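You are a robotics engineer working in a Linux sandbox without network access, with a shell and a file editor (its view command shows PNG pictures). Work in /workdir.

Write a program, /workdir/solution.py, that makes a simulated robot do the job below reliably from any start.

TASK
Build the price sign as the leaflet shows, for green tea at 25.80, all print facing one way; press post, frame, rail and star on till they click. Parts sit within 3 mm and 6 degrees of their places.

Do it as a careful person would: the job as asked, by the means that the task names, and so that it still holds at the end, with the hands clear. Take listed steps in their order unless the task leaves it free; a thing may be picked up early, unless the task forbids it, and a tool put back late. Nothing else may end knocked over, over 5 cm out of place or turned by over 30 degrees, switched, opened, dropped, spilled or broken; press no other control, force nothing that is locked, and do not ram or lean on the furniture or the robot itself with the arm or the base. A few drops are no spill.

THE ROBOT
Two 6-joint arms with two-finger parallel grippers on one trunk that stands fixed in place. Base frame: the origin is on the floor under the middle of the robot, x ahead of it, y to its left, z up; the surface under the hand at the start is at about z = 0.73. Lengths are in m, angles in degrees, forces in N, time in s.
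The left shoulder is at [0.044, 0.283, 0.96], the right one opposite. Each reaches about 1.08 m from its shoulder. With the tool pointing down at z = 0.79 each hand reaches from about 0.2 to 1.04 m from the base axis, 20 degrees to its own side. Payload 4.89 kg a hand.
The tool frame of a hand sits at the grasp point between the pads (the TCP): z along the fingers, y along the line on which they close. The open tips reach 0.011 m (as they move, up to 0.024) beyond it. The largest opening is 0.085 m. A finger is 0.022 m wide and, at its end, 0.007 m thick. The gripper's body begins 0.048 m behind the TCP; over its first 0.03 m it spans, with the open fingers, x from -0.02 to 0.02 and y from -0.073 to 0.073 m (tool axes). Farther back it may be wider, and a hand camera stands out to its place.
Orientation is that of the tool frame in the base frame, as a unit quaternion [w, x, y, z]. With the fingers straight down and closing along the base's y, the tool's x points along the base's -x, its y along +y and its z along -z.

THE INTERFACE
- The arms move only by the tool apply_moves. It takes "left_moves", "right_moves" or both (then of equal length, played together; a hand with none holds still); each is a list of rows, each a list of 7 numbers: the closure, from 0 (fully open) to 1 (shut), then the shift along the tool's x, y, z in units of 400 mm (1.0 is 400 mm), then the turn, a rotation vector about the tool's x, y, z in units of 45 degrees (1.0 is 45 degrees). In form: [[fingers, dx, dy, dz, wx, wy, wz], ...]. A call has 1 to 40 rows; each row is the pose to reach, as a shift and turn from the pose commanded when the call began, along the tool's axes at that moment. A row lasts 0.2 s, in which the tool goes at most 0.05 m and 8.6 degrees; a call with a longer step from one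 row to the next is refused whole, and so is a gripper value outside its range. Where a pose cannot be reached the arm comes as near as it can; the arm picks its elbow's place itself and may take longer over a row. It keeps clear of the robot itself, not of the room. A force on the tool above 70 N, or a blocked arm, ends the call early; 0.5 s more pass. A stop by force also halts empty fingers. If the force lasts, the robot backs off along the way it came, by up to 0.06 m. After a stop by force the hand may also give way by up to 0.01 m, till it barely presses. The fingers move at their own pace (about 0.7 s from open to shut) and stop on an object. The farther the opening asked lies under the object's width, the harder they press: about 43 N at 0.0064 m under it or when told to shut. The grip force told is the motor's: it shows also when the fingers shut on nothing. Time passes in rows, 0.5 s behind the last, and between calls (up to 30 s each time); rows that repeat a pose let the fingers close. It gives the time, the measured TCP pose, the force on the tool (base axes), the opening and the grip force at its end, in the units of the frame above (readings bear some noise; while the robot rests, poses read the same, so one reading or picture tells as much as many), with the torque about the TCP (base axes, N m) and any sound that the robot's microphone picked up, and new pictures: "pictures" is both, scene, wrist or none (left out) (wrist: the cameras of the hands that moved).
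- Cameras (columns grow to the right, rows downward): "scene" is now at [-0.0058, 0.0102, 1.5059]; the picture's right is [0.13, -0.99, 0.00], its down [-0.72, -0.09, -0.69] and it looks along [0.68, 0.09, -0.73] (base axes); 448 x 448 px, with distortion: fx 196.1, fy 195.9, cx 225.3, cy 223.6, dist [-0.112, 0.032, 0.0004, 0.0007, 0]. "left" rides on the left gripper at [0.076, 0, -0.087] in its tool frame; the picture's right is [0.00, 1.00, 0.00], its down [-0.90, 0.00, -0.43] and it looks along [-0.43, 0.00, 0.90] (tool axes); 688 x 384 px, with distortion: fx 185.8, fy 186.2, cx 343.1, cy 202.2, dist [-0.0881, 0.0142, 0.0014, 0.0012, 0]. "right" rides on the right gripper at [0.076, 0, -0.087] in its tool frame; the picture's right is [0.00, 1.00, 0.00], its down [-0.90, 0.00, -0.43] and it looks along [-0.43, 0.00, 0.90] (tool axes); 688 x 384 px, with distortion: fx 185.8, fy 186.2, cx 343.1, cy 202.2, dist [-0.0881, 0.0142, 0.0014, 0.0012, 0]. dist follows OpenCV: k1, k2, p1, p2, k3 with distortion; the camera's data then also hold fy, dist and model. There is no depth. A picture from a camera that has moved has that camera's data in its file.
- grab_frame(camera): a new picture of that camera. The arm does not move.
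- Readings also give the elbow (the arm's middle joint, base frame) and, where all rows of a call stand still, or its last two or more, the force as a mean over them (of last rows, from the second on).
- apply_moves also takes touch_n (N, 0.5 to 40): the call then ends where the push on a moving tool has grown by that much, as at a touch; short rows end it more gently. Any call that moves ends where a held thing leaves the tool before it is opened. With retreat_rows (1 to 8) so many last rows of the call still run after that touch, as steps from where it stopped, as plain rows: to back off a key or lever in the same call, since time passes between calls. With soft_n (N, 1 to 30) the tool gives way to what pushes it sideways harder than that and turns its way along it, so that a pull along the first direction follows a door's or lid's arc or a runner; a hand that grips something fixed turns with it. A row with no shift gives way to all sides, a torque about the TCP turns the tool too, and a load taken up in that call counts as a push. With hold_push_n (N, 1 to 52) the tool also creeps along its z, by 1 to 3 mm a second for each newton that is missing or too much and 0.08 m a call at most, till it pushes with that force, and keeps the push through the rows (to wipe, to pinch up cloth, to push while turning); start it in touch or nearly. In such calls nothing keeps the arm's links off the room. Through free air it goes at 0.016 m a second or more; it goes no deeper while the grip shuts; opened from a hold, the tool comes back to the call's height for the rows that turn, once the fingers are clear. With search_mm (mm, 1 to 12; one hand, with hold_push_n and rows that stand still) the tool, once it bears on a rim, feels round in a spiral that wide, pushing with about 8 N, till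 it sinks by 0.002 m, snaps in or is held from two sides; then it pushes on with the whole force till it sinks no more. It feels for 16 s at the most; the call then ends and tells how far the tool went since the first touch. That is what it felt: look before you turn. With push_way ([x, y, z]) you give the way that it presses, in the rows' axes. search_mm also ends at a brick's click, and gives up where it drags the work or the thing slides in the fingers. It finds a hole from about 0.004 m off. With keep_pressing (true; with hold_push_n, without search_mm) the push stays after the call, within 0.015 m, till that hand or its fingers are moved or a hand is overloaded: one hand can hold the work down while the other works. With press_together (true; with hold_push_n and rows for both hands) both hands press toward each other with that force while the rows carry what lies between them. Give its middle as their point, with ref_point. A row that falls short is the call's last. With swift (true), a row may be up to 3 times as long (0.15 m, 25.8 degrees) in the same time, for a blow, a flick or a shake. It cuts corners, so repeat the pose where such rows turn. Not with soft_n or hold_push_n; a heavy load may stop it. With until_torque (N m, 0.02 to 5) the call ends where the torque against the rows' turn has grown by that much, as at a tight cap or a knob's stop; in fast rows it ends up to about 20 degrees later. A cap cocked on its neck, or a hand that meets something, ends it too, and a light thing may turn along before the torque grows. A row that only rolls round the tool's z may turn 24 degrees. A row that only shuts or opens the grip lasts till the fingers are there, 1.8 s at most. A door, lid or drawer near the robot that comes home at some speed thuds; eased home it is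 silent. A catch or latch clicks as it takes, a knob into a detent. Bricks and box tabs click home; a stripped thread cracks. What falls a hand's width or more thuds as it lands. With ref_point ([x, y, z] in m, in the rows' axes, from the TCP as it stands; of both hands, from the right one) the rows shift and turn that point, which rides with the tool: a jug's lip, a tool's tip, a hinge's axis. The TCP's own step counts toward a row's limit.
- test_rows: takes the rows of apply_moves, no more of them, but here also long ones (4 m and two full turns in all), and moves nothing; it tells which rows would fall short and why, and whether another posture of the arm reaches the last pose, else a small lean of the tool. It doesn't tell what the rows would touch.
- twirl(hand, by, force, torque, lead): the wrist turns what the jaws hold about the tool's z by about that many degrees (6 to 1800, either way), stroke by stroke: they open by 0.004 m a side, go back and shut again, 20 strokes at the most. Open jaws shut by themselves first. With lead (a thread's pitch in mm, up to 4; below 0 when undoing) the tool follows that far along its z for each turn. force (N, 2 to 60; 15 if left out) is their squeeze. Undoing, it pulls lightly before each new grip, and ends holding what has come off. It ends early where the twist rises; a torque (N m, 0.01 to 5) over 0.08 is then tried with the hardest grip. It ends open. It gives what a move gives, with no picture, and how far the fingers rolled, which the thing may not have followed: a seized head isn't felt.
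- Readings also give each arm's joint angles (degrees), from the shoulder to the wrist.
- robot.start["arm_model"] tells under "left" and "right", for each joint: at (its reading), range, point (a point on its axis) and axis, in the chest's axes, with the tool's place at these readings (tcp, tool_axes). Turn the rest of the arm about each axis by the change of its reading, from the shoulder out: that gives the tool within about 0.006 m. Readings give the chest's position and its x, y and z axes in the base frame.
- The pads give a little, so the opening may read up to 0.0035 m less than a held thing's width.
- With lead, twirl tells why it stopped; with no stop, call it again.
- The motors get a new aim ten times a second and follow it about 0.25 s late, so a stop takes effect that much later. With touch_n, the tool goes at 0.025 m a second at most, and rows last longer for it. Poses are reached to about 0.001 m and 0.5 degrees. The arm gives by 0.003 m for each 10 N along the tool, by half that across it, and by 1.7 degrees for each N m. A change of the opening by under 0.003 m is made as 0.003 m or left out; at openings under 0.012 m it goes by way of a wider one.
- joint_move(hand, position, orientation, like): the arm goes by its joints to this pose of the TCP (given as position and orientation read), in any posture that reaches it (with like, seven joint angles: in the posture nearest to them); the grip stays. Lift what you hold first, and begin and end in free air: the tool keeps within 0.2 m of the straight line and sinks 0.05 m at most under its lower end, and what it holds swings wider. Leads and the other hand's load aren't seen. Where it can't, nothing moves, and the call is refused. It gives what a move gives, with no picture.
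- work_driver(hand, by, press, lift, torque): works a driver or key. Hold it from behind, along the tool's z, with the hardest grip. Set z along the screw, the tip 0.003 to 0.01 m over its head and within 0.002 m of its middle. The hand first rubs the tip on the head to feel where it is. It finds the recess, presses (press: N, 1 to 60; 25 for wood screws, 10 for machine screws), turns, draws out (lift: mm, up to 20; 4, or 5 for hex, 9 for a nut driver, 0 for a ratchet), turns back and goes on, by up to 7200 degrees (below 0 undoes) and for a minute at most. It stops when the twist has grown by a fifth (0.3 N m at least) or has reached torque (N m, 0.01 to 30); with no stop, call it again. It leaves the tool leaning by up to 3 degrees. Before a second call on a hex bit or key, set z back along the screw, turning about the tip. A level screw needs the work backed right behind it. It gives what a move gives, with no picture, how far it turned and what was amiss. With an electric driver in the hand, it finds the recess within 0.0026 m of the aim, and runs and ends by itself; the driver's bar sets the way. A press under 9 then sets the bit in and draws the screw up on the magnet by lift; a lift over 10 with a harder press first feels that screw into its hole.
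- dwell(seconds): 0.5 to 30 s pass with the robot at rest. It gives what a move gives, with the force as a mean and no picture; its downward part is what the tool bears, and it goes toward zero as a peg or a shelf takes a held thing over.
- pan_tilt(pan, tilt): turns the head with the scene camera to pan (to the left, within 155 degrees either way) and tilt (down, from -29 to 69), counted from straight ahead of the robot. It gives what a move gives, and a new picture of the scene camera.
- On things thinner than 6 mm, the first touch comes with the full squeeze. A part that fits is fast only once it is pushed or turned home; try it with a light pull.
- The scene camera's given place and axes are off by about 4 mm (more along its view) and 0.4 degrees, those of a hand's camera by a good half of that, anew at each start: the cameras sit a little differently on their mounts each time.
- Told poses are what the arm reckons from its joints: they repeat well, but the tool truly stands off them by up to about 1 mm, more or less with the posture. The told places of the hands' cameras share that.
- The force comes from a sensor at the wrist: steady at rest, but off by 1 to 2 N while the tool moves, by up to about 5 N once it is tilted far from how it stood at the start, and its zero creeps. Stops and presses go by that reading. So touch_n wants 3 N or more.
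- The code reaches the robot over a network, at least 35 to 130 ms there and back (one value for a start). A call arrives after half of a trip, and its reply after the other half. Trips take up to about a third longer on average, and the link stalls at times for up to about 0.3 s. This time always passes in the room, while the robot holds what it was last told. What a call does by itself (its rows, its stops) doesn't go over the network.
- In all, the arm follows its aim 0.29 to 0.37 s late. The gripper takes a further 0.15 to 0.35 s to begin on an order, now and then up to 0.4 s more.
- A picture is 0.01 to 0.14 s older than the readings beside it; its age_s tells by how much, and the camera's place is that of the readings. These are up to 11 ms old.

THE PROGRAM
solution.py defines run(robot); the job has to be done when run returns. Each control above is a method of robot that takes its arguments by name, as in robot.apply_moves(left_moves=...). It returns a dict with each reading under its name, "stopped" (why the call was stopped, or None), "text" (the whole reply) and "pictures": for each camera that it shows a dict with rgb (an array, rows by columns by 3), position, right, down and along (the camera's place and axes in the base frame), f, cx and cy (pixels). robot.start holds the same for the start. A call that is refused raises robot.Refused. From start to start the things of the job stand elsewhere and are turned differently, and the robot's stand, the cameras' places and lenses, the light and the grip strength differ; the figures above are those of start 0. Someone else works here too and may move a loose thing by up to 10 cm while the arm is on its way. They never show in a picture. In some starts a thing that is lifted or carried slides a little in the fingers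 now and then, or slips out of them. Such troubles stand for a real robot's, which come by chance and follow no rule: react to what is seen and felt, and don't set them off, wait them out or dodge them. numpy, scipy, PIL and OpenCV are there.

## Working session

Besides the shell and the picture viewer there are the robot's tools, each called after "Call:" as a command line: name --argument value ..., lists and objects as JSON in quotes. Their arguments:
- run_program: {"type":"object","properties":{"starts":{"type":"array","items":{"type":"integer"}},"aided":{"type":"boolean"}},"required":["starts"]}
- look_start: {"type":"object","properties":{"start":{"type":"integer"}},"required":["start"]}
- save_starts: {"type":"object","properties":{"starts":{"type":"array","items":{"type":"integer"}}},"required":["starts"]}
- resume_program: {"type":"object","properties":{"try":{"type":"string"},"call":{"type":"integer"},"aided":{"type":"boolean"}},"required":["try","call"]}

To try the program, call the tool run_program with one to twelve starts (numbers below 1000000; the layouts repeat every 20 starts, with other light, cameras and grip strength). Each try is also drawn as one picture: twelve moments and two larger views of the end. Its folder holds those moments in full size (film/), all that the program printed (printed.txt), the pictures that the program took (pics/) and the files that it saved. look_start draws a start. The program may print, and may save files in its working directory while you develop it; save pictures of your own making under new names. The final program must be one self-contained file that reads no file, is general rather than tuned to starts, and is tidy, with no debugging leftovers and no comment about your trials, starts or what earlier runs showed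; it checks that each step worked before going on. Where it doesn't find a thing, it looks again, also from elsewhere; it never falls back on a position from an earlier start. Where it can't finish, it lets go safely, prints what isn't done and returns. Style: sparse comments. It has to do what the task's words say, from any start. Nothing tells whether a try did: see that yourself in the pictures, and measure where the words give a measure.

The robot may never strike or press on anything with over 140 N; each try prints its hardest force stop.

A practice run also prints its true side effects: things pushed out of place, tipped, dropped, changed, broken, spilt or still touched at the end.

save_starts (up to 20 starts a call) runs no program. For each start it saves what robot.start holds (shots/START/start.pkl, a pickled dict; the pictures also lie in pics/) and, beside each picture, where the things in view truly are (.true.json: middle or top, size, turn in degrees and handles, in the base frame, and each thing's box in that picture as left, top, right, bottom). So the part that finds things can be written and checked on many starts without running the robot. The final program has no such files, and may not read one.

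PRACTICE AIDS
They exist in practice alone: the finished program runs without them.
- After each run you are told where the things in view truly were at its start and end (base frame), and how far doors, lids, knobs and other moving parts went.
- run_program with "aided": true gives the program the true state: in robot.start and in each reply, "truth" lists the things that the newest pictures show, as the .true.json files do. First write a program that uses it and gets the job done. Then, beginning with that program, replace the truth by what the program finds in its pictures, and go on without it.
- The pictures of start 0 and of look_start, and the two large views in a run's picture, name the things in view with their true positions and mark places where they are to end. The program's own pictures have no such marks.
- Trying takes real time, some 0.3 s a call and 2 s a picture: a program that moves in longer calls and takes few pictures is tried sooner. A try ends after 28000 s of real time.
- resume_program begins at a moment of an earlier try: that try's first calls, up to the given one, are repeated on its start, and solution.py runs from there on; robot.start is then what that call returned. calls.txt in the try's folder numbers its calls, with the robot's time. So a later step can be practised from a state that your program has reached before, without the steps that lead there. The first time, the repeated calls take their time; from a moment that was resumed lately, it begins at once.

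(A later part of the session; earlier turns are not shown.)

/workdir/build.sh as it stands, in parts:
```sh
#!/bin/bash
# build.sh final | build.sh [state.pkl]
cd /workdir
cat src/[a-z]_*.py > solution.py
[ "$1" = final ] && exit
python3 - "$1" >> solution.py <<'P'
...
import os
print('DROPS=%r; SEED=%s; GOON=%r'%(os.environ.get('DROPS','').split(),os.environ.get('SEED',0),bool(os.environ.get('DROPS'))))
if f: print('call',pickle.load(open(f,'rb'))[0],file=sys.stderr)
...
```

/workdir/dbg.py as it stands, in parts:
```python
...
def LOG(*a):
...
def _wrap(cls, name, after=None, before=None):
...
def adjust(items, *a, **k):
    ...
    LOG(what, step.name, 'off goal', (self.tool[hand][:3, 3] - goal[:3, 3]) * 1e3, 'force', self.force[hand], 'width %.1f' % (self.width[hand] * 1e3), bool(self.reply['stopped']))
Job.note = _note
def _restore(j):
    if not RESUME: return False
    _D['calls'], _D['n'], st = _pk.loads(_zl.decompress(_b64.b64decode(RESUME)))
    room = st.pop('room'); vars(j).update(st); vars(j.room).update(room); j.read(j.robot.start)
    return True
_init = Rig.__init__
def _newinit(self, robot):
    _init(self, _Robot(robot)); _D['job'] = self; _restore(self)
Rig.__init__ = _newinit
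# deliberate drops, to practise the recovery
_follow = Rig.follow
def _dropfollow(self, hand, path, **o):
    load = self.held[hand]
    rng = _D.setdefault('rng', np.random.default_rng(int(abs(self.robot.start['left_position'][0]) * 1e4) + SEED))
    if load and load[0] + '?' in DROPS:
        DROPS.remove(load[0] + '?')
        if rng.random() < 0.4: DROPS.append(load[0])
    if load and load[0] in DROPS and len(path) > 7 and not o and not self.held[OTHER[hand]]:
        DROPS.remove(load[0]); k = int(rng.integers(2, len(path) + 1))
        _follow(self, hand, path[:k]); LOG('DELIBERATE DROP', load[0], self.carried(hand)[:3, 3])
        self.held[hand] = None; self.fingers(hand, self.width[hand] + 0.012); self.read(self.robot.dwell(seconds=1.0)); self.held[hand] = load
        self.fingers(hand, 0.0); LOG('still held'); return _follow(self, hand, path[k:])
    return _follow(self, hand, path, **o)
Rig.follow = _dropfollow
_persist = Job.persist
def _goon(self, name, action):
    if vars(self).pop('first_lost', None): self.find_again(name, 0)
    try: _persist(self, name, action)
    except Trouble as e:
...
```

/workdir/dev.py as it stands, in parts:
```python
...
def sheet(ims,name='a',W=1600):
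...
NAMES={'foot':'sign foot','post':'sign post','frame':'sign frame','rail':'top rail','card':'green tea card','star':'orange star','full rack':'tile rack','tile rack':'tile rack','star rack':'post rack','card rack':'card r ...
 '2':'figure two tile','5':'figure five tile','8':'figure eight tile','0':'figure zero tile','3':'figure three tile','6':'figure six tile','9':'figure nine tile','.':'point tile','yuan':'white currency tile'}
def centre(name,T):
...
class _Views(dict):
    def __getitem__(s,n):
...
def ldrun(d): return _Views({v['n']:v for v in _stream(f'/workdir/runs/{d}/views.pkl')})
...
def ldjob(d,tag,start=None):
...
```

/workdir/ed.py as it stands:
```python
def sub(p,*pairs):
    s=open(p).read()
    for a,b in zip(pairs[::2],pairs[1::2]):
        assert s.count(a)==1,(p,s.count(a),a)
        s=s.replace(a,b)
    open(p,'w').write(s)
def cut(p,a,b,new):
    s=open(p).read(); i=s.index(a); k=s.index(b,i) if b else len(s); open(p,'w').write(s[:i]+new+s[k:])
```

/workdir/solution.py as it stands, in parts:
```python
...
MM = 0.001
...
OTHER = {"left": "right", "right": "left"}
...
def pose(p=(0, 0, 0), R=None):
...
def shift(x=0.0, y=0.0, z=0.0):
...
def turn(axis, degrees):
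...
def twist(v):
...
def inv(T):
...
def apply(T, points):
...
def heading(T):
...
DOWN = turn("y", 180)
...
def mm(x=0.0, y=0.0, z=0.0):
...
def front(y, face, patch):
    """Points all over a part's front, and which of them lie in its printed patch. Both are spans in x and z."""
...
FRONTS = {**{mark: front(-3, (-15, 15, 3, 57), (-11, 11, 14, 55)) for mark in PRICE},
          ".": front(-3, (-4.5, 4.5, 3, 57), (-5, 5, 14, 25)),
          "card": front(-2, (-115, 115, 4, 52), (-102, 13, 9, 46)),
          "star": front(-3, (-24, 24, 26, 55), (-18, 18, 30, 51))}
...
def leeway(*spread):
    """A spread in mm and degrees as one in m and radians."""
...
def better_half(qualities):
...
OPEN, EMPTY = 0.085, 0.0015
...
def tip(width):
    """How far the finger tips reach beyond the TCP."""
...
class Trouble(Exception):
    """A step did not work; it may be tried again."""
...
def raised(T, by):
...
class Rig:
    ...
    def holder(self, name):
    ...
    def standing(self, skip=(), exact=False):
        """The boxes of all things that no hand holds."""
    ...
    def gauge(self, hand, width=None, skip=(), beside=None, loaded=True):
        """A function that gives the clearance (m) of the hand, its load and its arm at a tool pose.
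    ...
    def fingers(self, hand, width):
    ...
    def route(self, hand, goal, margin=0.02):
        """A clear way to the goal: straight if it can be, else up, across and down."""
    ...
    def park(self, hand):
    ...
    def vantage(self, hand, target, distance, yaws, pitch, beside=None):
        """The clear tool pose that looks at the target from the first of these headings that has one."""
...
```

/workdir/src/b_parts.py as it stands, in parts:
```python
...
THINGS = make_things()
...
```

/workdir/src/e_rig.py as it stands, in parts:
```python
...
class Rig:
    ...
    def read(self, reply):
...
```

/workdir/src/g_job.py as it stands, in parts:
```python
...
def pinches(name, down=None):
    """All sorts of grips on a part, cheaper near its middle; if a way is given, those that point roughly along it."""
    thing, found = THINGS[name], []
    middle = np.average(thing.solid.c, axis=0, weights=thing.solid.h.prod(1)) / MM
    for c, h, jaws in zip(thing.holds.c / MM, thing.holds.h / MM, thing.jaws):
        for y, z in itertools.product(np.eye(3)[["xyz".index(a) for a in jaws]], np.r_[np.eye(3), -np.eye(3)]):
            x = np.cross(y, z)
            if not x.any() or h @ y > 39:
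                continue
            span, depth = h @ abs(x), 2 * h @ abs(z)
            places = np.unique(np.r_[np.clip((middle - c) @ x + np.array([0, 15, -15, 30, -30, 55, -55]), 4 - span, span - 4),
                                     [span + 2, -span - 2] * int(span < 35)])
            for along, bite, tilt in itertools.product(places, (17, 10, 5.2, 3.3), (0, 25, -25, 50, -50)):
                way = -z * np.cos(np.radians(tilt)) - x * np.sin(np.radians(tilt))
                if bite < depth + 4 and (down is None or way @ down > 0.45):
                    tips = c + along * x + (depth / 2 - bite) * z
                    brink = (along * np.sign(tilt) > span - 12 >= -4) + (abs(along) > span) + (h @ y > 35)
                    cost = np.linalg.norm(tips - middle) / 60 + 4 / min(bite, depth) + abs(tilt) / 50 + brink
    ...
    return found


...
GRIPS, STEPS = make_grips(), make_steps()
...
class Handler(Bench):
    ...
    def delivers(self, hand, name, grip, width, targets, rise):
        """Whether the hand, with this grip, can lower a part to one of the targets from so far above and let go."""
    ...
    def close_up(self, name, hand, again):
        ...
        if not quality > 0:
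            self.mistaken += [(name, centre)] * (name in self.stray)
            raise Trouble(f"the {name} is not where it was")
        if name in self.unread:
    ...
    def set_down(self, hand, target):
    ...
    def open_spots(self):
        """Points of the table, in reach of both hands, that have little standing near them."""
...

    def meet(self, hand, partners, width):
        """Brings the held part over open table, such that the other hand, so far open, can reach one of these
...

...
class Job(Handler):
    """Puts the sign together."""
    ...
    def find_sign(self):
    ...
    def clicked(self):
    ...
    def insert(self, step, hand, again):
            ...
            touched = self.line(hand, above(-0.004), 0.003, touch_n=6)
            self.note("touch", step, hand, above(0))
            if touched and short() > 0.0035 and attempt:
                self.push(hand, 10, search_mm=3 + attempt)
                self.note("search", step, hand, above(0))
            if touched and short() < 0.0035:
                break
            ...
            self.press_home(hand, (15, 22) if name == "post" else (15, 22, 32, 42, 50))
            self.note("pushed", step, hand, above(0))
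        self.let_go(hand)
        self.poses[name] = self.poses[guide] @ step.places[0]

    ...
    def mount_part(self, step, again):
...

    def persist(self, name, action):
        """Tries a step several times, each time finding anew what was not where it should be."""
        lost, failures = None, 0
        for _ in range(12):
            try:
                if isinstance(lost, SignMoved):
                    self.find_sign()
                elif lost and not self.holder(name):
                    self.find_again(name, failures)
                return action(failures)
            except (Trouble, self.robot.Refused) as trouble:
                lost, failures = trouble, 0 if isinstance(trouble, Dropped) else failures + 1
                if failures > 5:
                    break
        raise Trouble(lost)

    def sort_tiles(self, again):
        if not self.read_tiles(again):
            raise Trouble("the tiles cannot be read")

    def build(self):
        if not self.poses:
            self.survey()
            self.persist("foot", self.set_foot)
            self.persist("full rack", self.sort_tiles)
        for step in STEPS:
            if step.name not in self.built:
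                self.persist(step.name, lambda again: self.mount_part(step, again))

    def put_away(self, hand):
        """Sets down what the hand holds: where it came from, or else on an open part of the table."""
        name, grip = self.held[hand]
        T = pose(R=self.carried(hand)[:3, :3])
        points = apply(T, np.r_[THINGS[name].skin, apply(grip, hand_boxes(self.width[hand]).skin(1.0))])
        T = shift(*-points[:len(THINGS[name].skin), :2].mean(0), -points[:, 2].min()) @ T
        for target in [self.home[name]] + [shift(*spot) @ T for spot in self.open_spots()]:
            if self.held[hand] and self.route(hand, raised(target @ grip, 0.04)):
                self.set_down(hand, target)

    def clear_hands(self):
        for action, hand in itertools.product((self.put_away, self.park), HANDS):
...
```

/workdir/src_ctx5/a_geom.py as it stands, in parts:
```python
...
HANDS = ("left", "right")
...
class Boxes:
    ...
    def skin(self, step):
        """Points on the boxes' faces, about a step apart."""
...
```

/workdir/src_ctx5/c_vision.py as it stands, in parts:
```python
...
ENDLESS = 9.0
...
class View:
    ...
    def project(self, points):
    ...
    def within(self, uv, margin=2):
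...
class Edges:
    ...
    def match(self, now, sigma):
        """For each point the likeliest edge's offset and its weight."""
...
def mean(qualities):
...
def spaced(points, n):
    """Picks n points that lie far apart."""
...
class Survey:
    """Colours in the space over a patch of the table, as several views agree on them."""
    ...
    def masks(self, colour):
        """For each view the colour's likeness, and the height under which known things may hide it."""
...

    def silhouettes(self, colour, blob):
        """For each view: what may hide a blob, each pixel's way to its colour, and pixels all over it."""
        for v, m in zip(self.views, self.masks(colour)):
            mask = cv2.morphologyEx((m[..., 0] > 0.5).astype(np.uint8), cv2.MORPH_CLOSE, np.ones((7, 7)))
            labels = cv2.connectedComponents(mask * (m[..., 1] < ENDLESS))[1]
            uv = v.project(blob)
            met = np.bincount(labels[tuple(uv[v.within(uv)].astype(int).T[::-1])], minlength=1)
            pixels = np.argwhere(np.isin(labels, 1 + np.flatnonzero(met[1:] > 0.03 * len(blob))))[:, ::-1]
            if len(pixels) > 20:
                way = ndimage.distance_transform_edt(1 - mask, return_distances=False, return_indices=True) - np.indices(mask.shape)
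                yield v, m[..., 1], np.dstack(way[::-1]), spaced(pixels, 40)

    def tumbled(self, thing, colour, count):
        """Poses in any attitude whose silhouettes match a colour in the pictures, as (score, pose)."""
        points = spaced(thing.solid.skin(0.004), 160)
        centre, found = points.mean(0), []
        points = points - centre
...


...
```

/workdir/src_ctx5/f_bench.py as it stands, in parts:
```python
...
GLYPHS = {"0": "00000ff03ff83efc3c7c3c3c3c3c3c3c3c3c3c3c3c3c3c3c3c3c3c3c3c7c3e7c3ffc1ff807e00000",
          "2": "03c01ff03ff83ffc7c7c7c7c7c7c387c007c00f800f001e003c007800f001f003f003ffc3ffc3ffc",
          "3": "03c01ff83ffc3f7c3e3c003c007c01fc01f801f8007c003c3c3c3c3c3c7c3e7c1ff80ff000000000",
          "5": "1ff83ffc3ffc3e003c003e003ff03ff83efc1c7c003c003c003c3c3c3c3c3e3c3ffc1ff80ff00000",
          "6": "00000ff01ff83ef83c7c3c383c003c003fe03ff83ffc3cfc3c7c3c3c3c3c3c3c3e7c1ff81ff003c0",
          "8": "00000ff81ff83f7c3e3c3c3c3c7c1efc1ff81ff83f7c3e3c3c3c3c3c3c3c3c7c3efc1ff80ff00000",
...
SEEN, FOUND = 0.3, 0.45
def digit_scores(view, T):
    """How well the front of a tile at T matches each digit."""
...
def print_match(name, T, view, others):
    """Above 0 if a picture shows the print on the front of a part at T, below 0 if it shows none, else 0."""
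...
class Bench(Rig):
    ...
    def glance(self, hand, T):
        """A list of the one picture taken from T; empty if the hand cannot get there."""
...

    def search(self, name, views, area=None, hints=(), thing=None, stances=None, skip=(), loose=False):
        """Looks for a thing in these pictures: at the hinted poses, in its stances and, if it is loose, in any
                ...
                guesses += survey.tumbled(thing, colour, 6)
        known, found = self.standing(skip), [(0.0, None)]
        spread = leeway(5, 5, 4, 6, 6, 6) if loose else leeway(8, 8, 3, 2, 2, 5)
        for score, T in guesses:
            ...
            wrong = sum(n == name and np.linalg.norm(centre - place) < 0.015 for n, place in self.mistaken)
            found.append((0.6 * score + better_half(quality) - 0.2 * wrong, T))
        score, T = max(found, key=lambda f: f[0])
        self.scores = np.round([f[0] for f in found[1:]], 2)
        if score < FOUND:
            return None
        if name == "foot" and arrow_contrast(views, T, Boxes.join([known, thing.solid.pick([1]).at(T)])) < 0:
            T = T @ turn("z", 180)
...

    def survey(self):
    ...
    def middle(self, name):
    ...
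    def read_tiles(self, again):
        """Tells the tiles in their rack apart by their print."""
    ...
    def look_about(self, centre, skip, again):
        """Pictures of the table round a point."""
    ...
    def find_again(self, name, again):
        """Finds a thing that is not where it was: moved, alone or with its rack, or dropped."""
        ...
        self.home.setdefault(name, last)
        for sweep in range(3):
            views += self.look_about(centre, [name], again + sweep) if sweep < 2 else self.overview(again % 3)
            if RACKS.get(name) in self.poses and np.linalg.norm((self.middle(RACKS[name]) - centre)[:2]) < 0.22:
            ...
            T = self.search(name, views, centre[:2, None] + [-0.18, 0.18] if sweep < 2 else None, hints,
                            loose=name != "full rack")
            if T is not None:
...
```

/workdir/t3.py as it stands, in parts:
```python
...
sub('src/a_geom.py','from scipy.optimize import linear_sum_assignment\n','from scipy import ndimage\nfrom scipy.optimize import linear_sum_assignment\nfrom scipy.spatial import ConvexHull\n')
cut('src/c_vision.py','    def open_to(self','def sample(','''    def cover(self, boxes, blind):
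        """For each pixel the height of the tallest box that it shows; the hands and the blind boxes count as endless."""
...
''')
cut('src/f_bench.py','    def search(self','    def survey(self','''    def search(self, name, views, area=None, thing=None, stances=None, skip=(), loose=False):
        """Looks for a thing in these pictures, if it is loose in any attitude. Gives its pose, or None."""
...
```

```bash
cd /workdir && sed -i 's/np.array(\[0, 15, -15, 30, -30, 55, -55\])/np.array([0, 15, -15, 30, -30, 55, -55, 95, -95])/' src/g_job.py && cat > t7.py <<'E'
# t7.py [glob] [case numbers]: finder regression on the drops of earlier runs (first look_about after each trouble)
exec(open('dev.py').read())
import re,os
def calls(V,c0,c1): return [n for n in V if c0<=(lambda d:d['call'] if isinstance(d,dict) else d.call)(dict.__getitem__(V,n))<=c1]
def cases(pat):
    for f in sorted(glob.glob(f'runs/{pat}/log.txt')):
        run=f.split('/')[1]; truth={}; c0=None; seen={}
        for l in open(f):
            m=re.match(r'\[(\d+)\] (.*)',l)
            if not m: continue
            c,t=int(m[1]),m[2]
            k=re.match(r'TRUTH moved (.*?) \[.*-> (\[.*\])',t)
            if k: truth[k[1]]=eval(k[2])
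            if t.startswith('====='): tag=t.split()[1]
            if t.startswith('TROUBLE in mount_part'): c0=c
            k=re.match(r'search (\S+) \[',t)
            if k and c0 and k[1] in [s.name for s in STEPS] and NAMES[k[1]] in truth:
                seen[k[1]]=seen.get(k[1],0)+1
                if seen[k[1]]<=3 and c-c0<14: yield run,tag,k[1],c0,c,truth[NAMES[k[1]]]
                c0=c
def load(case):
    run,tag,name,c0,c,truth=case; V=ldrun(run); j=ldjob(run,tag); views=[V[n] for n in calls(V,c0+1,c)]
    j.poses=dict(views[0].poses); j.held={h:None for h in HANDS}; j.mistaken=[]; j.missed=[]
    return j,name,views
if __name__=='__main__':
    C=list(cases(sys.argv[1] if len(sys.argv)>1 else '01[5-9]*')); sel=sys.argv[2:]
    for i,case in enumerate(C):
        if sel and not (str(i) in sel or sel[0]=='%%%d'%(i%2)): continue
        j,name,views=load(case); c=j.middle(name); t=time.time()
        T=j.search(name,views,c[:2,None]+[-0.18,0.18],[],loose=True)
        e=np.nan if T is None else np.linalg.norm(centre(name,T)-case[-1])*1e3
        print(i,case[0],name,case[4],len(views),'best %.2f err %.1f'%(j.scores.max(),e),'' if e<4 else 'BAD off %.0f %s'%(np.linalg.norm((c-case[-1])[:2])*1e3,case[-1]),'%.0fs'%(time.time()-t),flush=True)
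E
(OMP_NUM_THREADS=1 python3 t7.py '01[5-9]*' %0 > /tmp/a.txt 2>&1 &); OMP_NUM_THREADS=1 python3 t7.py '01[5-9]*' %1 > /tmp/b.txt 2>&1; sleep 20; sort -n /tmp/[ab].txt
```

```text
0 016_start1 post 78 4 best 1.17 err 0.9  1s
1 016_start1 . 176 4 best 0.60 err 8.2 BAD off 22 [0.492, -0.086, 0.741] 2s
2 016_start1 . 192 4 best 0.32 err nan BAD off 6 [0.492, -0.086, 0.741] 1s
3 016_start1 . 206 4 best 1.14 err 2.5  2s
4 016_start1 2 286 4 best 1.30 err 1.6  2s
5 016_start1 8 355 4 best -0.58 err nan BAD off 16 [0.471, -0.028, 0.733] 2s
6 016_start1 8 366 4 best -0.84 err nan BAD off 16 [0.471, -0.028, 0.733] 2s
7 016_start1 yuan 488 4 best 1.40 err 0.7  3s
8 016_start1 card 590 4 best 1.01 err 1.1  2s
9 016_start1 rail 639 4 best 1.50 err 1.0  2s
10 016_start1 star 693 4 best 1.34 err 0.3  2s
11 016_start11 post 80 4 best 1.23 err 1.0  1s
12 016_start11 frame 152 4 best 0.98 err 5.6 BAD off 67 [0.7, 0.194, 0.773] 6s
13 016_start11 frame 165 4 best 1.18 err 2.3  5s
14 016_start11 frame 185 4 best 1.20 err 4.0 BAD off 24 [0.7, 0.194, 0.773] 7s
15 016_start13 post 80 4 best 1.02 err 1.1  1s
16 016_start13 frame 141 4 best 1.22 err 0.8  6s
17 016_start13 frame 162 4 best 1.30 err 1.2  6s
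18 016_start13 frame 182 4 best 0.59 err 18.0 BAD off 25 [0.687, 0.143, 0.786] 6s
19 016_start14 frame 139 4 best 1.22 err 1.7  5s
20 016_start14 frame 160 4 best 1.20 err 2.6  5s
21 016_start14 frame 181 4 best 0.68 err 2.4  5s
22 016_start16 . 158 4 best 1.47 err 1.5  1s
23 016_start16 2 261 4 best 0.91 err 1.1  2s
24 016_start16 8 335 4 best 1.40 err 0.6  2s
25 016_start16 yuan 426 4 best 1.10 err 0.8  3s
26 016_start16 card 517 4 best 1.05 err 1.5  2s
27 016_start16 rail 566 4 best 1.39 err 0.5  2s
28 016_start16 star 632 4 best 0.37 err nan BAD off 75 [0.645, -0.243, 0.741] 2s
29 016_start16 star 641 4 best 0.39 err nan BAD off 75 [0.645, -0.243, 0.741] 2s
30 016_start8 frame 129 4 best 1.31 err 2.9  5s
31 016_start8 frame 153 4 best 1.36 err 1.6  6s
32 016_start8 . 224 4 best 1.46 err 3.2  1s
33 016_start8 2 266 4 best 1.20 err 3.5  1s
34 016_start8 8 359 4 best -1.13 err nan BAD off 0 [0.478, -0.068, 0.76] 2s
35 016_start8 8 369 4 best -1.35 err nan BAD off 0 [0.478, -0.068, 0.76] 2s
36 016_start8 yuan 564 4 best 1.43 err 1.4  3s
37 016_start8 card 606 4 best 1.07 err 2.7  2s
38 016_start8 rail 679 4 best 1.48 err 1.1  2s
39 016_start8 star 734 4 best 1.39 err 2.1  2s
```

```bash
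cd /workdir && cat > t11.py <<'E'
# t11.py glob cases... : silhouettes (green = pixels used, blue = blind) round the true place
__name__='x'; exec(open('t7.py').read())
C=list(cases(sys.argv[1])); ims=[]
for i in map(int,sys.argv[2:]):
    j,name,views=load(C[i]); thing=THINGS[name]; c=j.middle(name); p=np.array(C[i][-1])
    S=Survey(views,c[:2,None]+[-0.18,0.18],j.area,[(THINGS[n],T) for n,T in j.poses.items() if n!=name]); colour=list(thing.colours)[0]
    size=np.linalg.norm(thing.skin-thing.skin.mean(0),axis=1).max()
    blobs=list(S.blobs(colour,1.5*size)); print(i,name,p,[(b.mean(0).round(3),len(b)) for b in blobs])
    shots={id(s[0]):s for s in S.silhouettes(colour,blobs[0])} if blobs else {}
    for v,m in zip(views,S.masks(colour)):
        u=v.project(p[None])[0]; r=int(np.clip(1.6*size/np.linalg.norm(p-v.T[:3,3])*186+12,30,120)); u=np.clip(u,r,v.size-r).astype(int)
        im=(255*(v.raw/255.)**0.7).astype(np.uint8); mk=np.dstack([m[...,0]*255]*3).astype(np.uint8); mk[m[...,1]>=ENDLESS]=mk[m[...,1]>=ENDLESS]*[.5,.5,.5]+[0,0,120]; mk[(m[...,1]>0)&(m[...,1]<ENDLESS),0]|=70
        if id(v) in shots:
            for x,y in shots[id(v)][3]: mk[y,x]=(0,255,0)
        ims+= [cv2.resize(a[u[1]-r:u[1]+r,u[0]-r:u[0]+r],(190,190),interpolation=cv2.INTER_NEAREST) for a in (im,mk)]
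sheet(ims,W=1560)
E
OMP_NUM_THREADS=1 python3 t11.py '01[5-9]*' 1 2 5 18 28
```

```text
1 . [ 0.492 -0.086  0.741] [(array([ 0.491, -0.082,  0.747]), 238), (array([ 0.496, -0.11 ,  0.748]), 33)]
2 . [ 0.492 -0.086  0.741] [(array([ 0.491, -0.08 ,  0.749]), 261), (array([ 0.501, -0.113,  0.744]), 5)]
5 8 [ 0.471 -0.028  0.733] [(array([ 0.464, -0.022,  0.739]), 482), (array([ 0.501, -0.038,  0.737]), 24)]
18 frame [0.687 0.143 0.786] [(array([0.639, 0.112, 0.768]), 6798), (array([0.771, 0.24 , 0.803]), 502)]
28 star [ 0.645 -0.243  0.741] [(array([ 0.644, -0.245,  0.75 ]), 1794), (array([ 0.609, -0.229,  0.788]), 55)]
```

View /workdir/v/a.png

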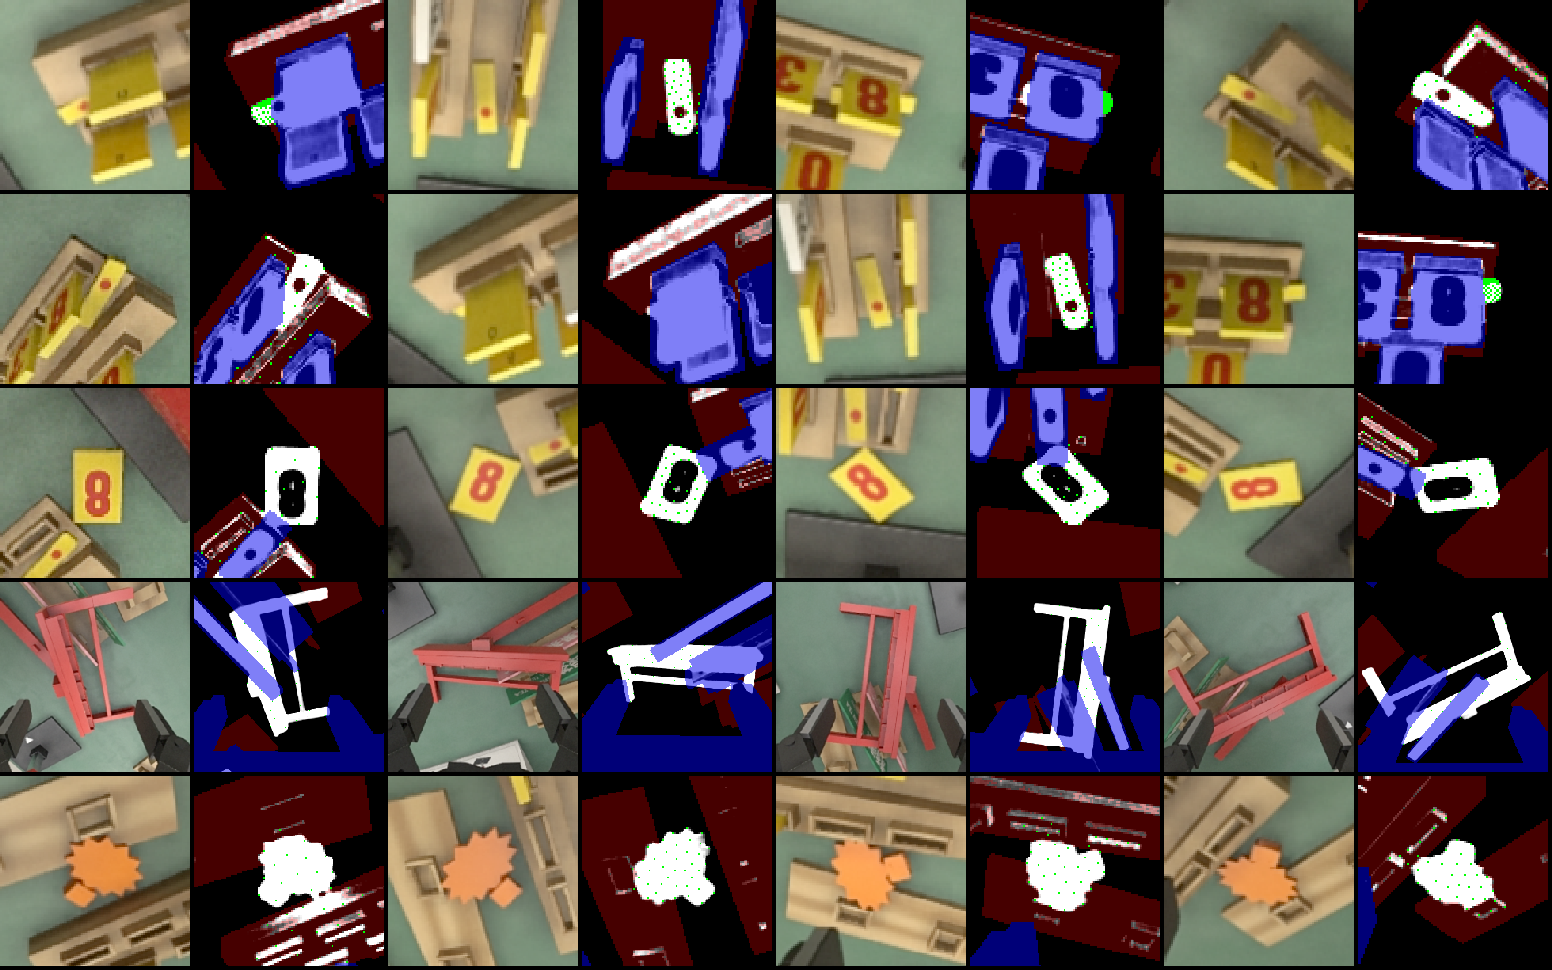

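```bash
cd /workdir && python3 - <<'E'
from ed import *
cut('src/c_vision.py','    def silhouettes(','    def tumbled(','''    def silhouettes(self, colour, blob):
        """For each view: what may hide a blob, each pixel's way to its colour, and pixels all over it."""
        for v, m in zip(self.views, self.masks(colour)):
            mask = cv2.morphologyEx((m[..., 0] > 0.5).astype(np.uint8), cv2.MORPH_CLOSE, np.ones((5, 5))) > 0
            if colour != "red":
                mask = ndimage.binary_erosion(ndimage.binary_fill_holes(mask))
            uv, near = v.project(blob), np.zeros(mask.shape, bool)
            near[tuple(uv[v.within(uv)].astype(int).T[::-1])] = True
            reach = 0.005 * v.f[0] / np.linalg.norm(blob.mean(0) - v.T[:3, 3])
            near = ndimage.binary_dilation(near, iterations=int(reach) + 1)
            pixels = np.argwhere(mask & near & (m[..., 1] < ENDLESS))[:, ::-1]
            if len(pixels) > 12:
                way = ndimage.distance_transform_edt(~mask, return_distances=False, return_indices=True) - np.indices(mask.shape)
                yield v, m[..., 1], np.dstack(way[::-1]), spaced(pixels, 40)

''')
E
(OMP_NUM_THREADS=1 python3 t7.py '01[5-9]*' %0 > /tmp/a.txt 2>&1 &); OMP_NUM_THREADS=1 python3 t7.py '01[5-9]*' %1 > /tmp/b.txt 2>&1; sleep 15; sort -n /tmp/[ab].txt | awk '{printf "%s:%s %s/%s%s | ", $1,$3,$7,$9,($10=="BAD"?" BAD":"")}'
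```

```text
0:post 1.17/0.9 | 1:. 1.39/0.8 | 2:. 1.39/21.2 BAD | 3:. 1.27/30.0 BAD | 4:2 1.29/1.8 | 5:8 1.46/1.1 | 6:8 1.49/1.1 | 7:yuan 1.43/0.7 | 8:card 1.01/1.1 | 9:rail 1.50/1.0 | 10:star 1.35/0.3 | 11:post 1.23/1.0 | 12:frame 0.67/101.6 BAD | 13:frame 1.18/2.3 | 14:frame 0.74/121.9 BAD | 15:post 1.02/1.1 | 16:frame 1.24/0.7 | 17:frame 1.30/1.2 | 18:frame 0.65/18.3 BAD | 19:frame 1.20/1.7 | 20:frame 1.20/2.6 | 21:frame 0.78/9.9 BAD | 22:. 1.43/1.5 | 23:2 1.31/0.8 | 24:8 1.45/0.8 | 25:yuan 1.04/1.1 | 26:card 0.90/1.5 | 27:rail 1.38/0.5 | 28:star 1.13/0.8 | 29:star 1.07/1.0 | 30:frame 1.32/2.9 | 31:frame 1.34/1.7 | 32:. 1.52/3.9 | 33:2 1.28/3.0 | 34:8 1.41/1.2 | 35:8 1.45/1.3 | 36:yuan -0.84/nan BAD | 37:card 1.04/2.7 | 38:rail 1.47/1.1 | 39:star 0.91/25.7 BAD | 
```

```bash
cd /workdir && python3 - <<'E'
from ed import *
cut('src/c_vision.py','    def silhouettes(','    def tumbled(','''    def silhouettes(self, colour, blob):
        """For each view: what may hide a blob, each pixel's way to its colour, and pixels all over it."""
        for v, m in zip(self.views, self.masks(colour)):
            mask = m[..., 0] > 0.5
            if colour in ("yellow", "orange"):
                mask = ndimage.binary_erosion(ndimage.binary_fill_holes(mask))
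            else:
                mask = ndimage.binary_closing(mask, np.ones((7, 7)))
            labels = ndimage.label(mask & (m[..., 1] < ENDLESS))[0]
            uv = v.project(blob)
            met = np.bincount(labels[tuple(uv[v.within(uv)].astype(int).T[::-1])], minlength=1)
            pixels = np.argwhere(np.isin(labels, 1 + np.flatnonzero(met[1:] > 0.03 * len(blob))))[:, ::-1]
            if len(pixels) > 12:
                way = ndimage.distance_transform_edt(~mask, return_distances=False, return_indices=True) - np.indices(mask.shape)
                yield v, m[..., 1], np.dstack(way[::-1]), spaced(pixels, 40)

''')
E
cat > r7.sh <<'E'
(OMP_NUM_THREADS=1 python3 t7.py "$1" %0 > /tmp/a.txt 2>&1 &  OMP_NUM_THREADS=1 python3 t7.py "$1" %1 > /tmp/b.txt 2>&1; wait); sort -n /tmp/[ab].txt | awk '{printf "%s:%s %s/%s%s | ", $1,$3,$7,$9,($10=="BAD"?" BAD":"")}'
E
bash r7.sh '01[5-9]*'
```

```text
0:post 1.17/0.9 | 1:. 1.43/1.2 | 2:. 1.41/0.5 | 3:. 1.40/1.2 | 4:2 1.28/1.6 | 5:8 1.46/1.1 | 6:8 1.50/1.1 | 7:yuan 1.40/0.7 | 8:card 1.01/1.1 | 9:rail 1.50/1.0 | 10:star 1.36/1.1 | 11:post 1.23/1.0 | 12:frame 0.98/5.6 BAD | 13:frame 1.19/2.3 | 14:frame 1.20/4.0 BAD | 15:post 1.02/1.1 | 16:frame 1.22/0.8 | 17:frame 1.30/1.2 | 18:frame 0.59/17.9 BAD | 19:frame 1.22/1.7 | 20:frame 1.20/2.6 | 21:frame 0.68/2.3 | 22:. 1.43/1.5 | 23:2 1.30/0.9 | 24:8 1.45/0.7 | 25:yuan 1.10/0.8 | 26:card 1.05/1.5 | 27:rail 1.39/0.5 | 28:star 1.11/0.7 | 29:star 1.07/1.0 | 30:frame 1.31/2.9 | 31:frame 1.36/1.6 | 32:. 1.52/3.9 | 33:2 1.29/3.1 | 34:8 1.36/1.1 | 35:8 1.45/1.3 | 36:yuan 1.43/1.4 | 37:card 1.07/2.7 | 38:rail 1.49/1.1 | 39:star 1.36/2.0 | 
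```

```bash
cd /workdir && python3 - <<'E'
from ed import *
sub('src/f_bench.py',
'''    def search(self, name, views, area=None, hints=(), thing=None, stances=None, skip=(), loose=False):''',
'''    def search(self, name, views, area=None, hints=(), thing=None, stances=None, skip=(), loose=False, least=FOUND):''',
'''        known, found = self.standing(skip), [(0.0, None)]
''','''        known, found = self.standing(skip), []
''',
'''            found.append((0.6 * score + better_half(quality) - 0.2 * wrong, T))
        score, T = max(found, key=lambda f: f[0])
        self.scores = np.round([f[0] for f in found[1:]], 2)
        if score < FOUND:
            return None
''','''            found.append((0.6 * score + better_half(quality), wrong, T))
        self.scores = np.round([f[0] for f in found], 2)  # dev
        found = [(score - 0.2 * wrong, T) for score, wrong, T in found if score > least]
        if not found:
            return None
        T = max(found, key=lambda f: f[0])[1]
''',
'''        for sweep in range(3):
            views += self.look_about(centre, [name], again + sweep)''','''        for sweep, least in enumerate((0.8, 0.7, FOUND)):
            views += self.look_about(centre, [name], again + sweep)''',
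'''                            loose=name != "full rack")''','''                            loose=name != "full rack", least=least)''')
sub('src/g_job.py',
'''            self.mistaken += [(name, centre)] * (name in self.stray)
''','''            self.mistaken.append((name, centre))
''',
'''            self.note("touch", step, hand, above(0))
''','''            self.note("touch", step, hand, above(0))  # dev
''',
'''                self.note("search", step, hand, above(0))
''','''                self.note("search", step, hand, above(0))  # dev
''',
'''            self.note("pushed", step, hand, above(0))
''','''            self.note("pushed", step, hand, above(0))  # dev
''',
'''    def meet(self, hand, partners, width):''','''    def put_away(self, hand, targets=()):
        """Sets down what the hand holds: at one of the targets, or else on an open part of the table."""
        (name, grip), targets = self.held[hand], list(targets)
        for spot, yaw in itertools.product(self.open_spots(), (0, 90, -90, 45, -45)):
            T = turn("z", yaw) @ DOWN @ inv(grip)
            points = apply(T, THINGS[name].skin)
            targets.append(shift(*spot - [*points[:, :2].mean(0), min(points[:, 2].min(), -tip(0) - 0.002)]) @ T)
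        clearance = self.gauge(hand)
        for target in targets:
            above = raised(target @ grip, 0.04)
            if (self.delivers(hand, name, grip, self.width[hand], [target], 0.04) and clearance(above) > 0.01
                    and self.route(hand, above)):
                return self.set_down(hand, target)
        raise Trouble(f"no place to set the {name} down")

    def meet(self, hand, partners, width):''')
cut('src/g_job.py','    def persist(',None,'''    def persist(self, name, action):
        """Tries a step several times, each time finding anew what was not where it should be."""
        lost, failures = None, 0
        for _ in range(16):
            try:
                if isinstance(lost, SignMoved):
                    self.find_sign()
                elif self.holder(name) and failures == 3:
                    self.stray.add(name)
                    self.put_away(self.holder(name))
                if lost and not self.holder(name):
                    self.find_again(name, failures)
                return action(failures)
            except (Trouble, self.robot.Refused) as trouble:
                lost, failures = trouble, 0 if isinstance(trouble, Dropped) else failures + 1
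                if failures > 6:
                    break
        raise Trouble(lost)

    def sort_tiles(self, again):
        if not self.read_tiles(again):
            raise Trouble("the tiles cannot be read")

    def prepare(self):
        self.survey()
        self.persist("foot", self.set_foot)
        self.persist("full rack", self.sort_tiles)

    def build(self):
        self.prepare()
        for step in STEPS:
            if step.name not in self.built:
                self.persist(step.name, lambda again: self.mount_part(step, again))
        self.inspect()

    def inspect(self):
        """Looks the finished sign over from its front."""
        frame, views = self.poses["frame"], []
        hand, yaw = "left" if frame[1, 1] < 0 else "right", heading(frame) + 90
        self.park(OTHER[hand])
        self.fingers(hand, OPEN)
        for x in (-60, 60):
            views += self.glance(hand, self.vantage(hand, apply(frame, (x * MM, 0, 0.11)), 0.2, yaw + np.array([0, 20, -20]), 60))
        items = [(v, THINGS["frame"].shape, lambda x, v=v: inv(v.T) @ frame @ twist(x)) for v in views]
        x = adjust(items, leeway(3, 3, 2, 1, 1, 2), self.standing(["frame"], True))[0]
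        for name in FRONTS:
            T = frame @ twist(x) @ inv(frame) @ self.poses[name]
            self.note2(name, T, views)  # dev
            if name in GLYPHS:
                right = any(digit_scores(v, T).argmax() == list(GLYPHS).index(name) for v in views)
            else:
                right = any(print_match(name, T, v, self.standing([name], True)) > 0 for v in views)
            if not right:
                self.doubts.append(f"the print of the {name} was not seen on the sign's front")

    def clear_hands(self):
        for loaded, hand in itertools.product((True, False), HANDS):
            try:
                if loaded and self.held[hand]:
                    self.put_away(hand, [self.home[self.held[hand][0]]])
                elif not loaded:
                    self.park(hand)
            except (Trouble, self.robot.Refused) as trouble:
                self.doubts.append(str(trouble))
''')
sub('build.sh','''[ "$1" = final ] && exit''','''[ "$1" = final ] && sed -i '/# dev$/d' solution.py && exit''',
'''print('DROPS=''','''print('FORCE=%r'%os.environ.get('FORCE','').split())
print('DROPS=''')
sub('dbg.py','''Job.note = _note
''','''Job.note = _note
Job.note2 = lambda s, name, T, views: LOG('final', name, [np.round(np.sort(digit_scores(v, T))[-2:], 2) if name in GLYPHS else round(float(print_match(name, T, v, s.standing([name], True))), 2) for v in views])
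_prepare = Job.prepare
Job.prepare = lambda s: None if s.poses else _prepare(s)
# forced troubles, to practise the fallbacks
_aligner = Job.aligner
def _offaligner(self, step, hand):
    align = _aligner(self, step, hand)
    if 'offset:' + step.name not in FORCE: return align
    def off():
        r = align(); n, g = self.held[hand]; self.held[hand] = (n, mm(2.5, 3.2) @ g); return r
    return off
Job.aligner = _offaligner
_press = Job.press_home
def _nopress(self, hand, forces):
    if self.held[hand] and 'nopress:' + self.held[hand][0] in FORCE: return
    _press(self, hand, forces)
Job.press_home = _nopress
_wrap(Job, 'press_on_top', lambda s, r, name: LOG('pressed on top', name, s.clicked()))
_wrap(Job, 'put_away', lambda s, r, *a: LOG('put away'))
_insert = Job.insert
def _shiftinsert(self, step, hand, again):
    if 'shift:' + step.name in FORCE:
        FORCE.remove('shift:' + step.name); c = pose(self.middle('foot')); LOG('FORCED shift')
        for n in self.built: self.poses[n] = mm(25, -45) @ c @ turn('z', 12) @ inv(c) @ self.poses[n]
    if 'stuck:' + step.name in FORCE and again < 3: raise Trouble('forced')
    return _insert(self, step, hand, again)
Job.insert = _shiftinsert
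''',"room = st.pop('room'); vars(j).update(st)","room = st.pop('room'); vars(j).update(st)")
E
FORCE='offset:post offset:frame offset:2 offset:card offset:rail offset:star nopress:post nopress:frame nopress:rail nopress:star shift:post shift:5 stuck:8' ./build.sh && python3 -c "import ast;ast.parse(open('solution.py').read())" && OMP_NUM_THREADS=1 python3 t8.py 49 | tail -3 | cut -c1-150
```

```text
49 .
the other hand cannot take the .
   right tips [ 3.  0. 45.] y [-0. -1.  0.] z [1. 0. 0.] x [-0.  0.  1.] world z [-0. -0. -1.]
```

Call:
run_program --starts '[9,19]' --aided true

```text
start 9: the program ran to its end; ended at 1283 s after 705 calls; force stops 0; side effects: none; picture: runs/017_start9/film.png
truly, at the start (base frame, m): sign foot middle [0.588, 0.004, 0.746], turned -85.0 degrees; figure eight tile middle [0.489, -0.144, 0.768], turned -88.0 degrees; point tile middle [0.492, -0.252, 0.768], turned -88.0 degrees; figure two tile middle [0.493, -0.306, 0.768], turned -88.0 degrees; figure zero tile middle [0.545, -0.163, 0.79], turned -88.0 degrees; white currency tile middle [0.547, -0.221, 0.79], turned -88.0 degrees; figure five tile middle [0.55, -0.337, 0.79], turned -88.0 degrees; green tea card middle [0.59, 0.329, 0.766], turned -92.0 degrees; sign post middle [0.538, 0.146, 0.74], turned -149.0 degrees; sign frame middle [0.683, 0.311, 0.813], turned -94.0 degrees; top rail middle [0.464, 0.278, 0.743], turned 89.0 degrees; orange star middle [0.648, -0.316, 0.772], turned -98.0 degrees; figure nine tile middle [0.549, -0.279, 0.79], turned -88.0 degrees; post rack middle [0.653, -0.282, 0.742], turned -98.0 degrees; figure six tile middle [0.495, -0.36, 0.768], turned -88.0 degrees; tile rack middle [0.52, -0.251, 0.752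], turned -88.0 degrees
truly, at the end (base frame, m): sign foot middle [0.443, -0.005, 0.746], turned -177.0 degrees; figure eight tile middle [0.431, 0.011, 0.856], turned -180.0 degrees; point tile middle [0.463, 0.011, 0.856], turned -180.0 degrees; figure two tile middle [0.536, 0.012, 0.856], turned -180.0 degrees; figure zero tile middle [0.389, 0.011, 0.856], turned -180.0 degrees; white currency tile middle [0.348, 0.011, 0.856], turned -180.0 degrees; figure five tile middle [0.493, 0.011, 0.856], turned 180.0 degrees; green tea card middle [0.443, -0.019, 0.918], turned -180.0 degrees; sign post middle [0.443, -0.005, 0.779], turned 2.0 degrees; sign frame middle [0.443, -0.005, 0.874], turned -180.0 degrees; top rail middle [0.443, -0.019, 0.953], turned -180.0 degrees; orange star middle [0.443, -0.019, 0.987], turned -179.0 degrees; figure six tile middle [0.496, -0.361, 0.768], turned -89.0 degrees; figure nine tile middle [0.549, -0.282, 0.79], turned -89.0 degrees; peach tea card middle [0.54, 0.33, 0.766], turned -92.0 degrees; figure three tile middle [0.491, -0.199, 0.768], turned -89.0 degrees
In doubt: no click was heard from the frame.

start 19: the program ran to its end; ended at 999 s after 556 calls; force stops 0; side effects: none; picture: runs/017_start19/film.png
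truly, at the start (base frame, m): sign foot middle [0.593, 0.039, 0.746], turned -150.0 degrees; figure eight tile middle [0.522, -0.146, 0.768], turned -84.0 degrees; point tile middle [0.533, -0.253, 0.768], turned -84.0 degrees; figure two tile middle [0.538, -0.307, 0.768], turned -84.0 degrees; figure zero tile middle [0.58, -0.161, 0.79], turned -84.0 degrees; white currency tile middle [0.585, -0.219, 0.79], turned -84.0 degrees; figure five tile middle [0.597, -0.334, 0.79], turned -84.0 degrees; green tea card middle [0.596, 0.329, 0.766], turned -86.0 degrees; sign post middle [0.465, -0.109, 0.74], turned -10.0 degrees; sign frame middle [0.773, 0.298, 0.803], turned 5.0 degrees; top rail middle [0.468, 0.305, 0.743], turned -78.0 degrees; orange star middle [0.686, -0.265, 0.772], turned -86.0 degrees; figure nine tile middle [0.591, -0.276, 0.79], turned -84.0 degrees; figure six tile middle [0.543, -0.36, 0.768], turned -84.0 degrees; peach tea card middle [0.546, 0.325, 0.766], turned -86.0 degrees; post rack middle [0.684, -0.23, 0.742], turned -86.0 degrees
truly, at the end (base frame, m): sign foot middle [0.45, 0.04, 0.746], turned -180.0 degrees; figure eight tile middle [0.439, 0.055, 0.857], turned -180.0 degrees; point tile middle [0.47, 0.055, 0.857], turned -180.0 degrees; figure two tile middle [0.544, 0.055, 0.857], turned -180.0 degrees; figure zero tile middle [0.397, 0.055, 0.857], turned 180.0 degrees; white currency tile middle [0.355, 0.055, 0.857], turned 180.0 degrees; figure five tile middle [0.501, 0.055, 0.857], turned -180.0 degrees; green tea card middle [0.451, 0.026, 0.919], turned -180.0 degrees; sign post middle [0.45, 0.04, 0.779], turned 0.0 degrees; sign frame middle [0.45, 0.039, 0.875], turned -180.0 degrees; top rail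 middle [0.45, 0.025, 0.954], turned 0.0 degrees; orange star middle [0.45, 0.025, 0.988], turned 180.0 degrees; figure six tile middle [0.542, -0.361, 0.768], turned -84.0 degrees; peach tea card middle [0.547, 0.326, 0.766], turned -86.0 degrees; figure nine tile middle [0.59, -0.276, 0.79], turned -84.0 degrees; figure three tile middle [0.525, -0.2, 0.768], turned -84.0 degrees
In doubt: no click was heard from the frame.
```

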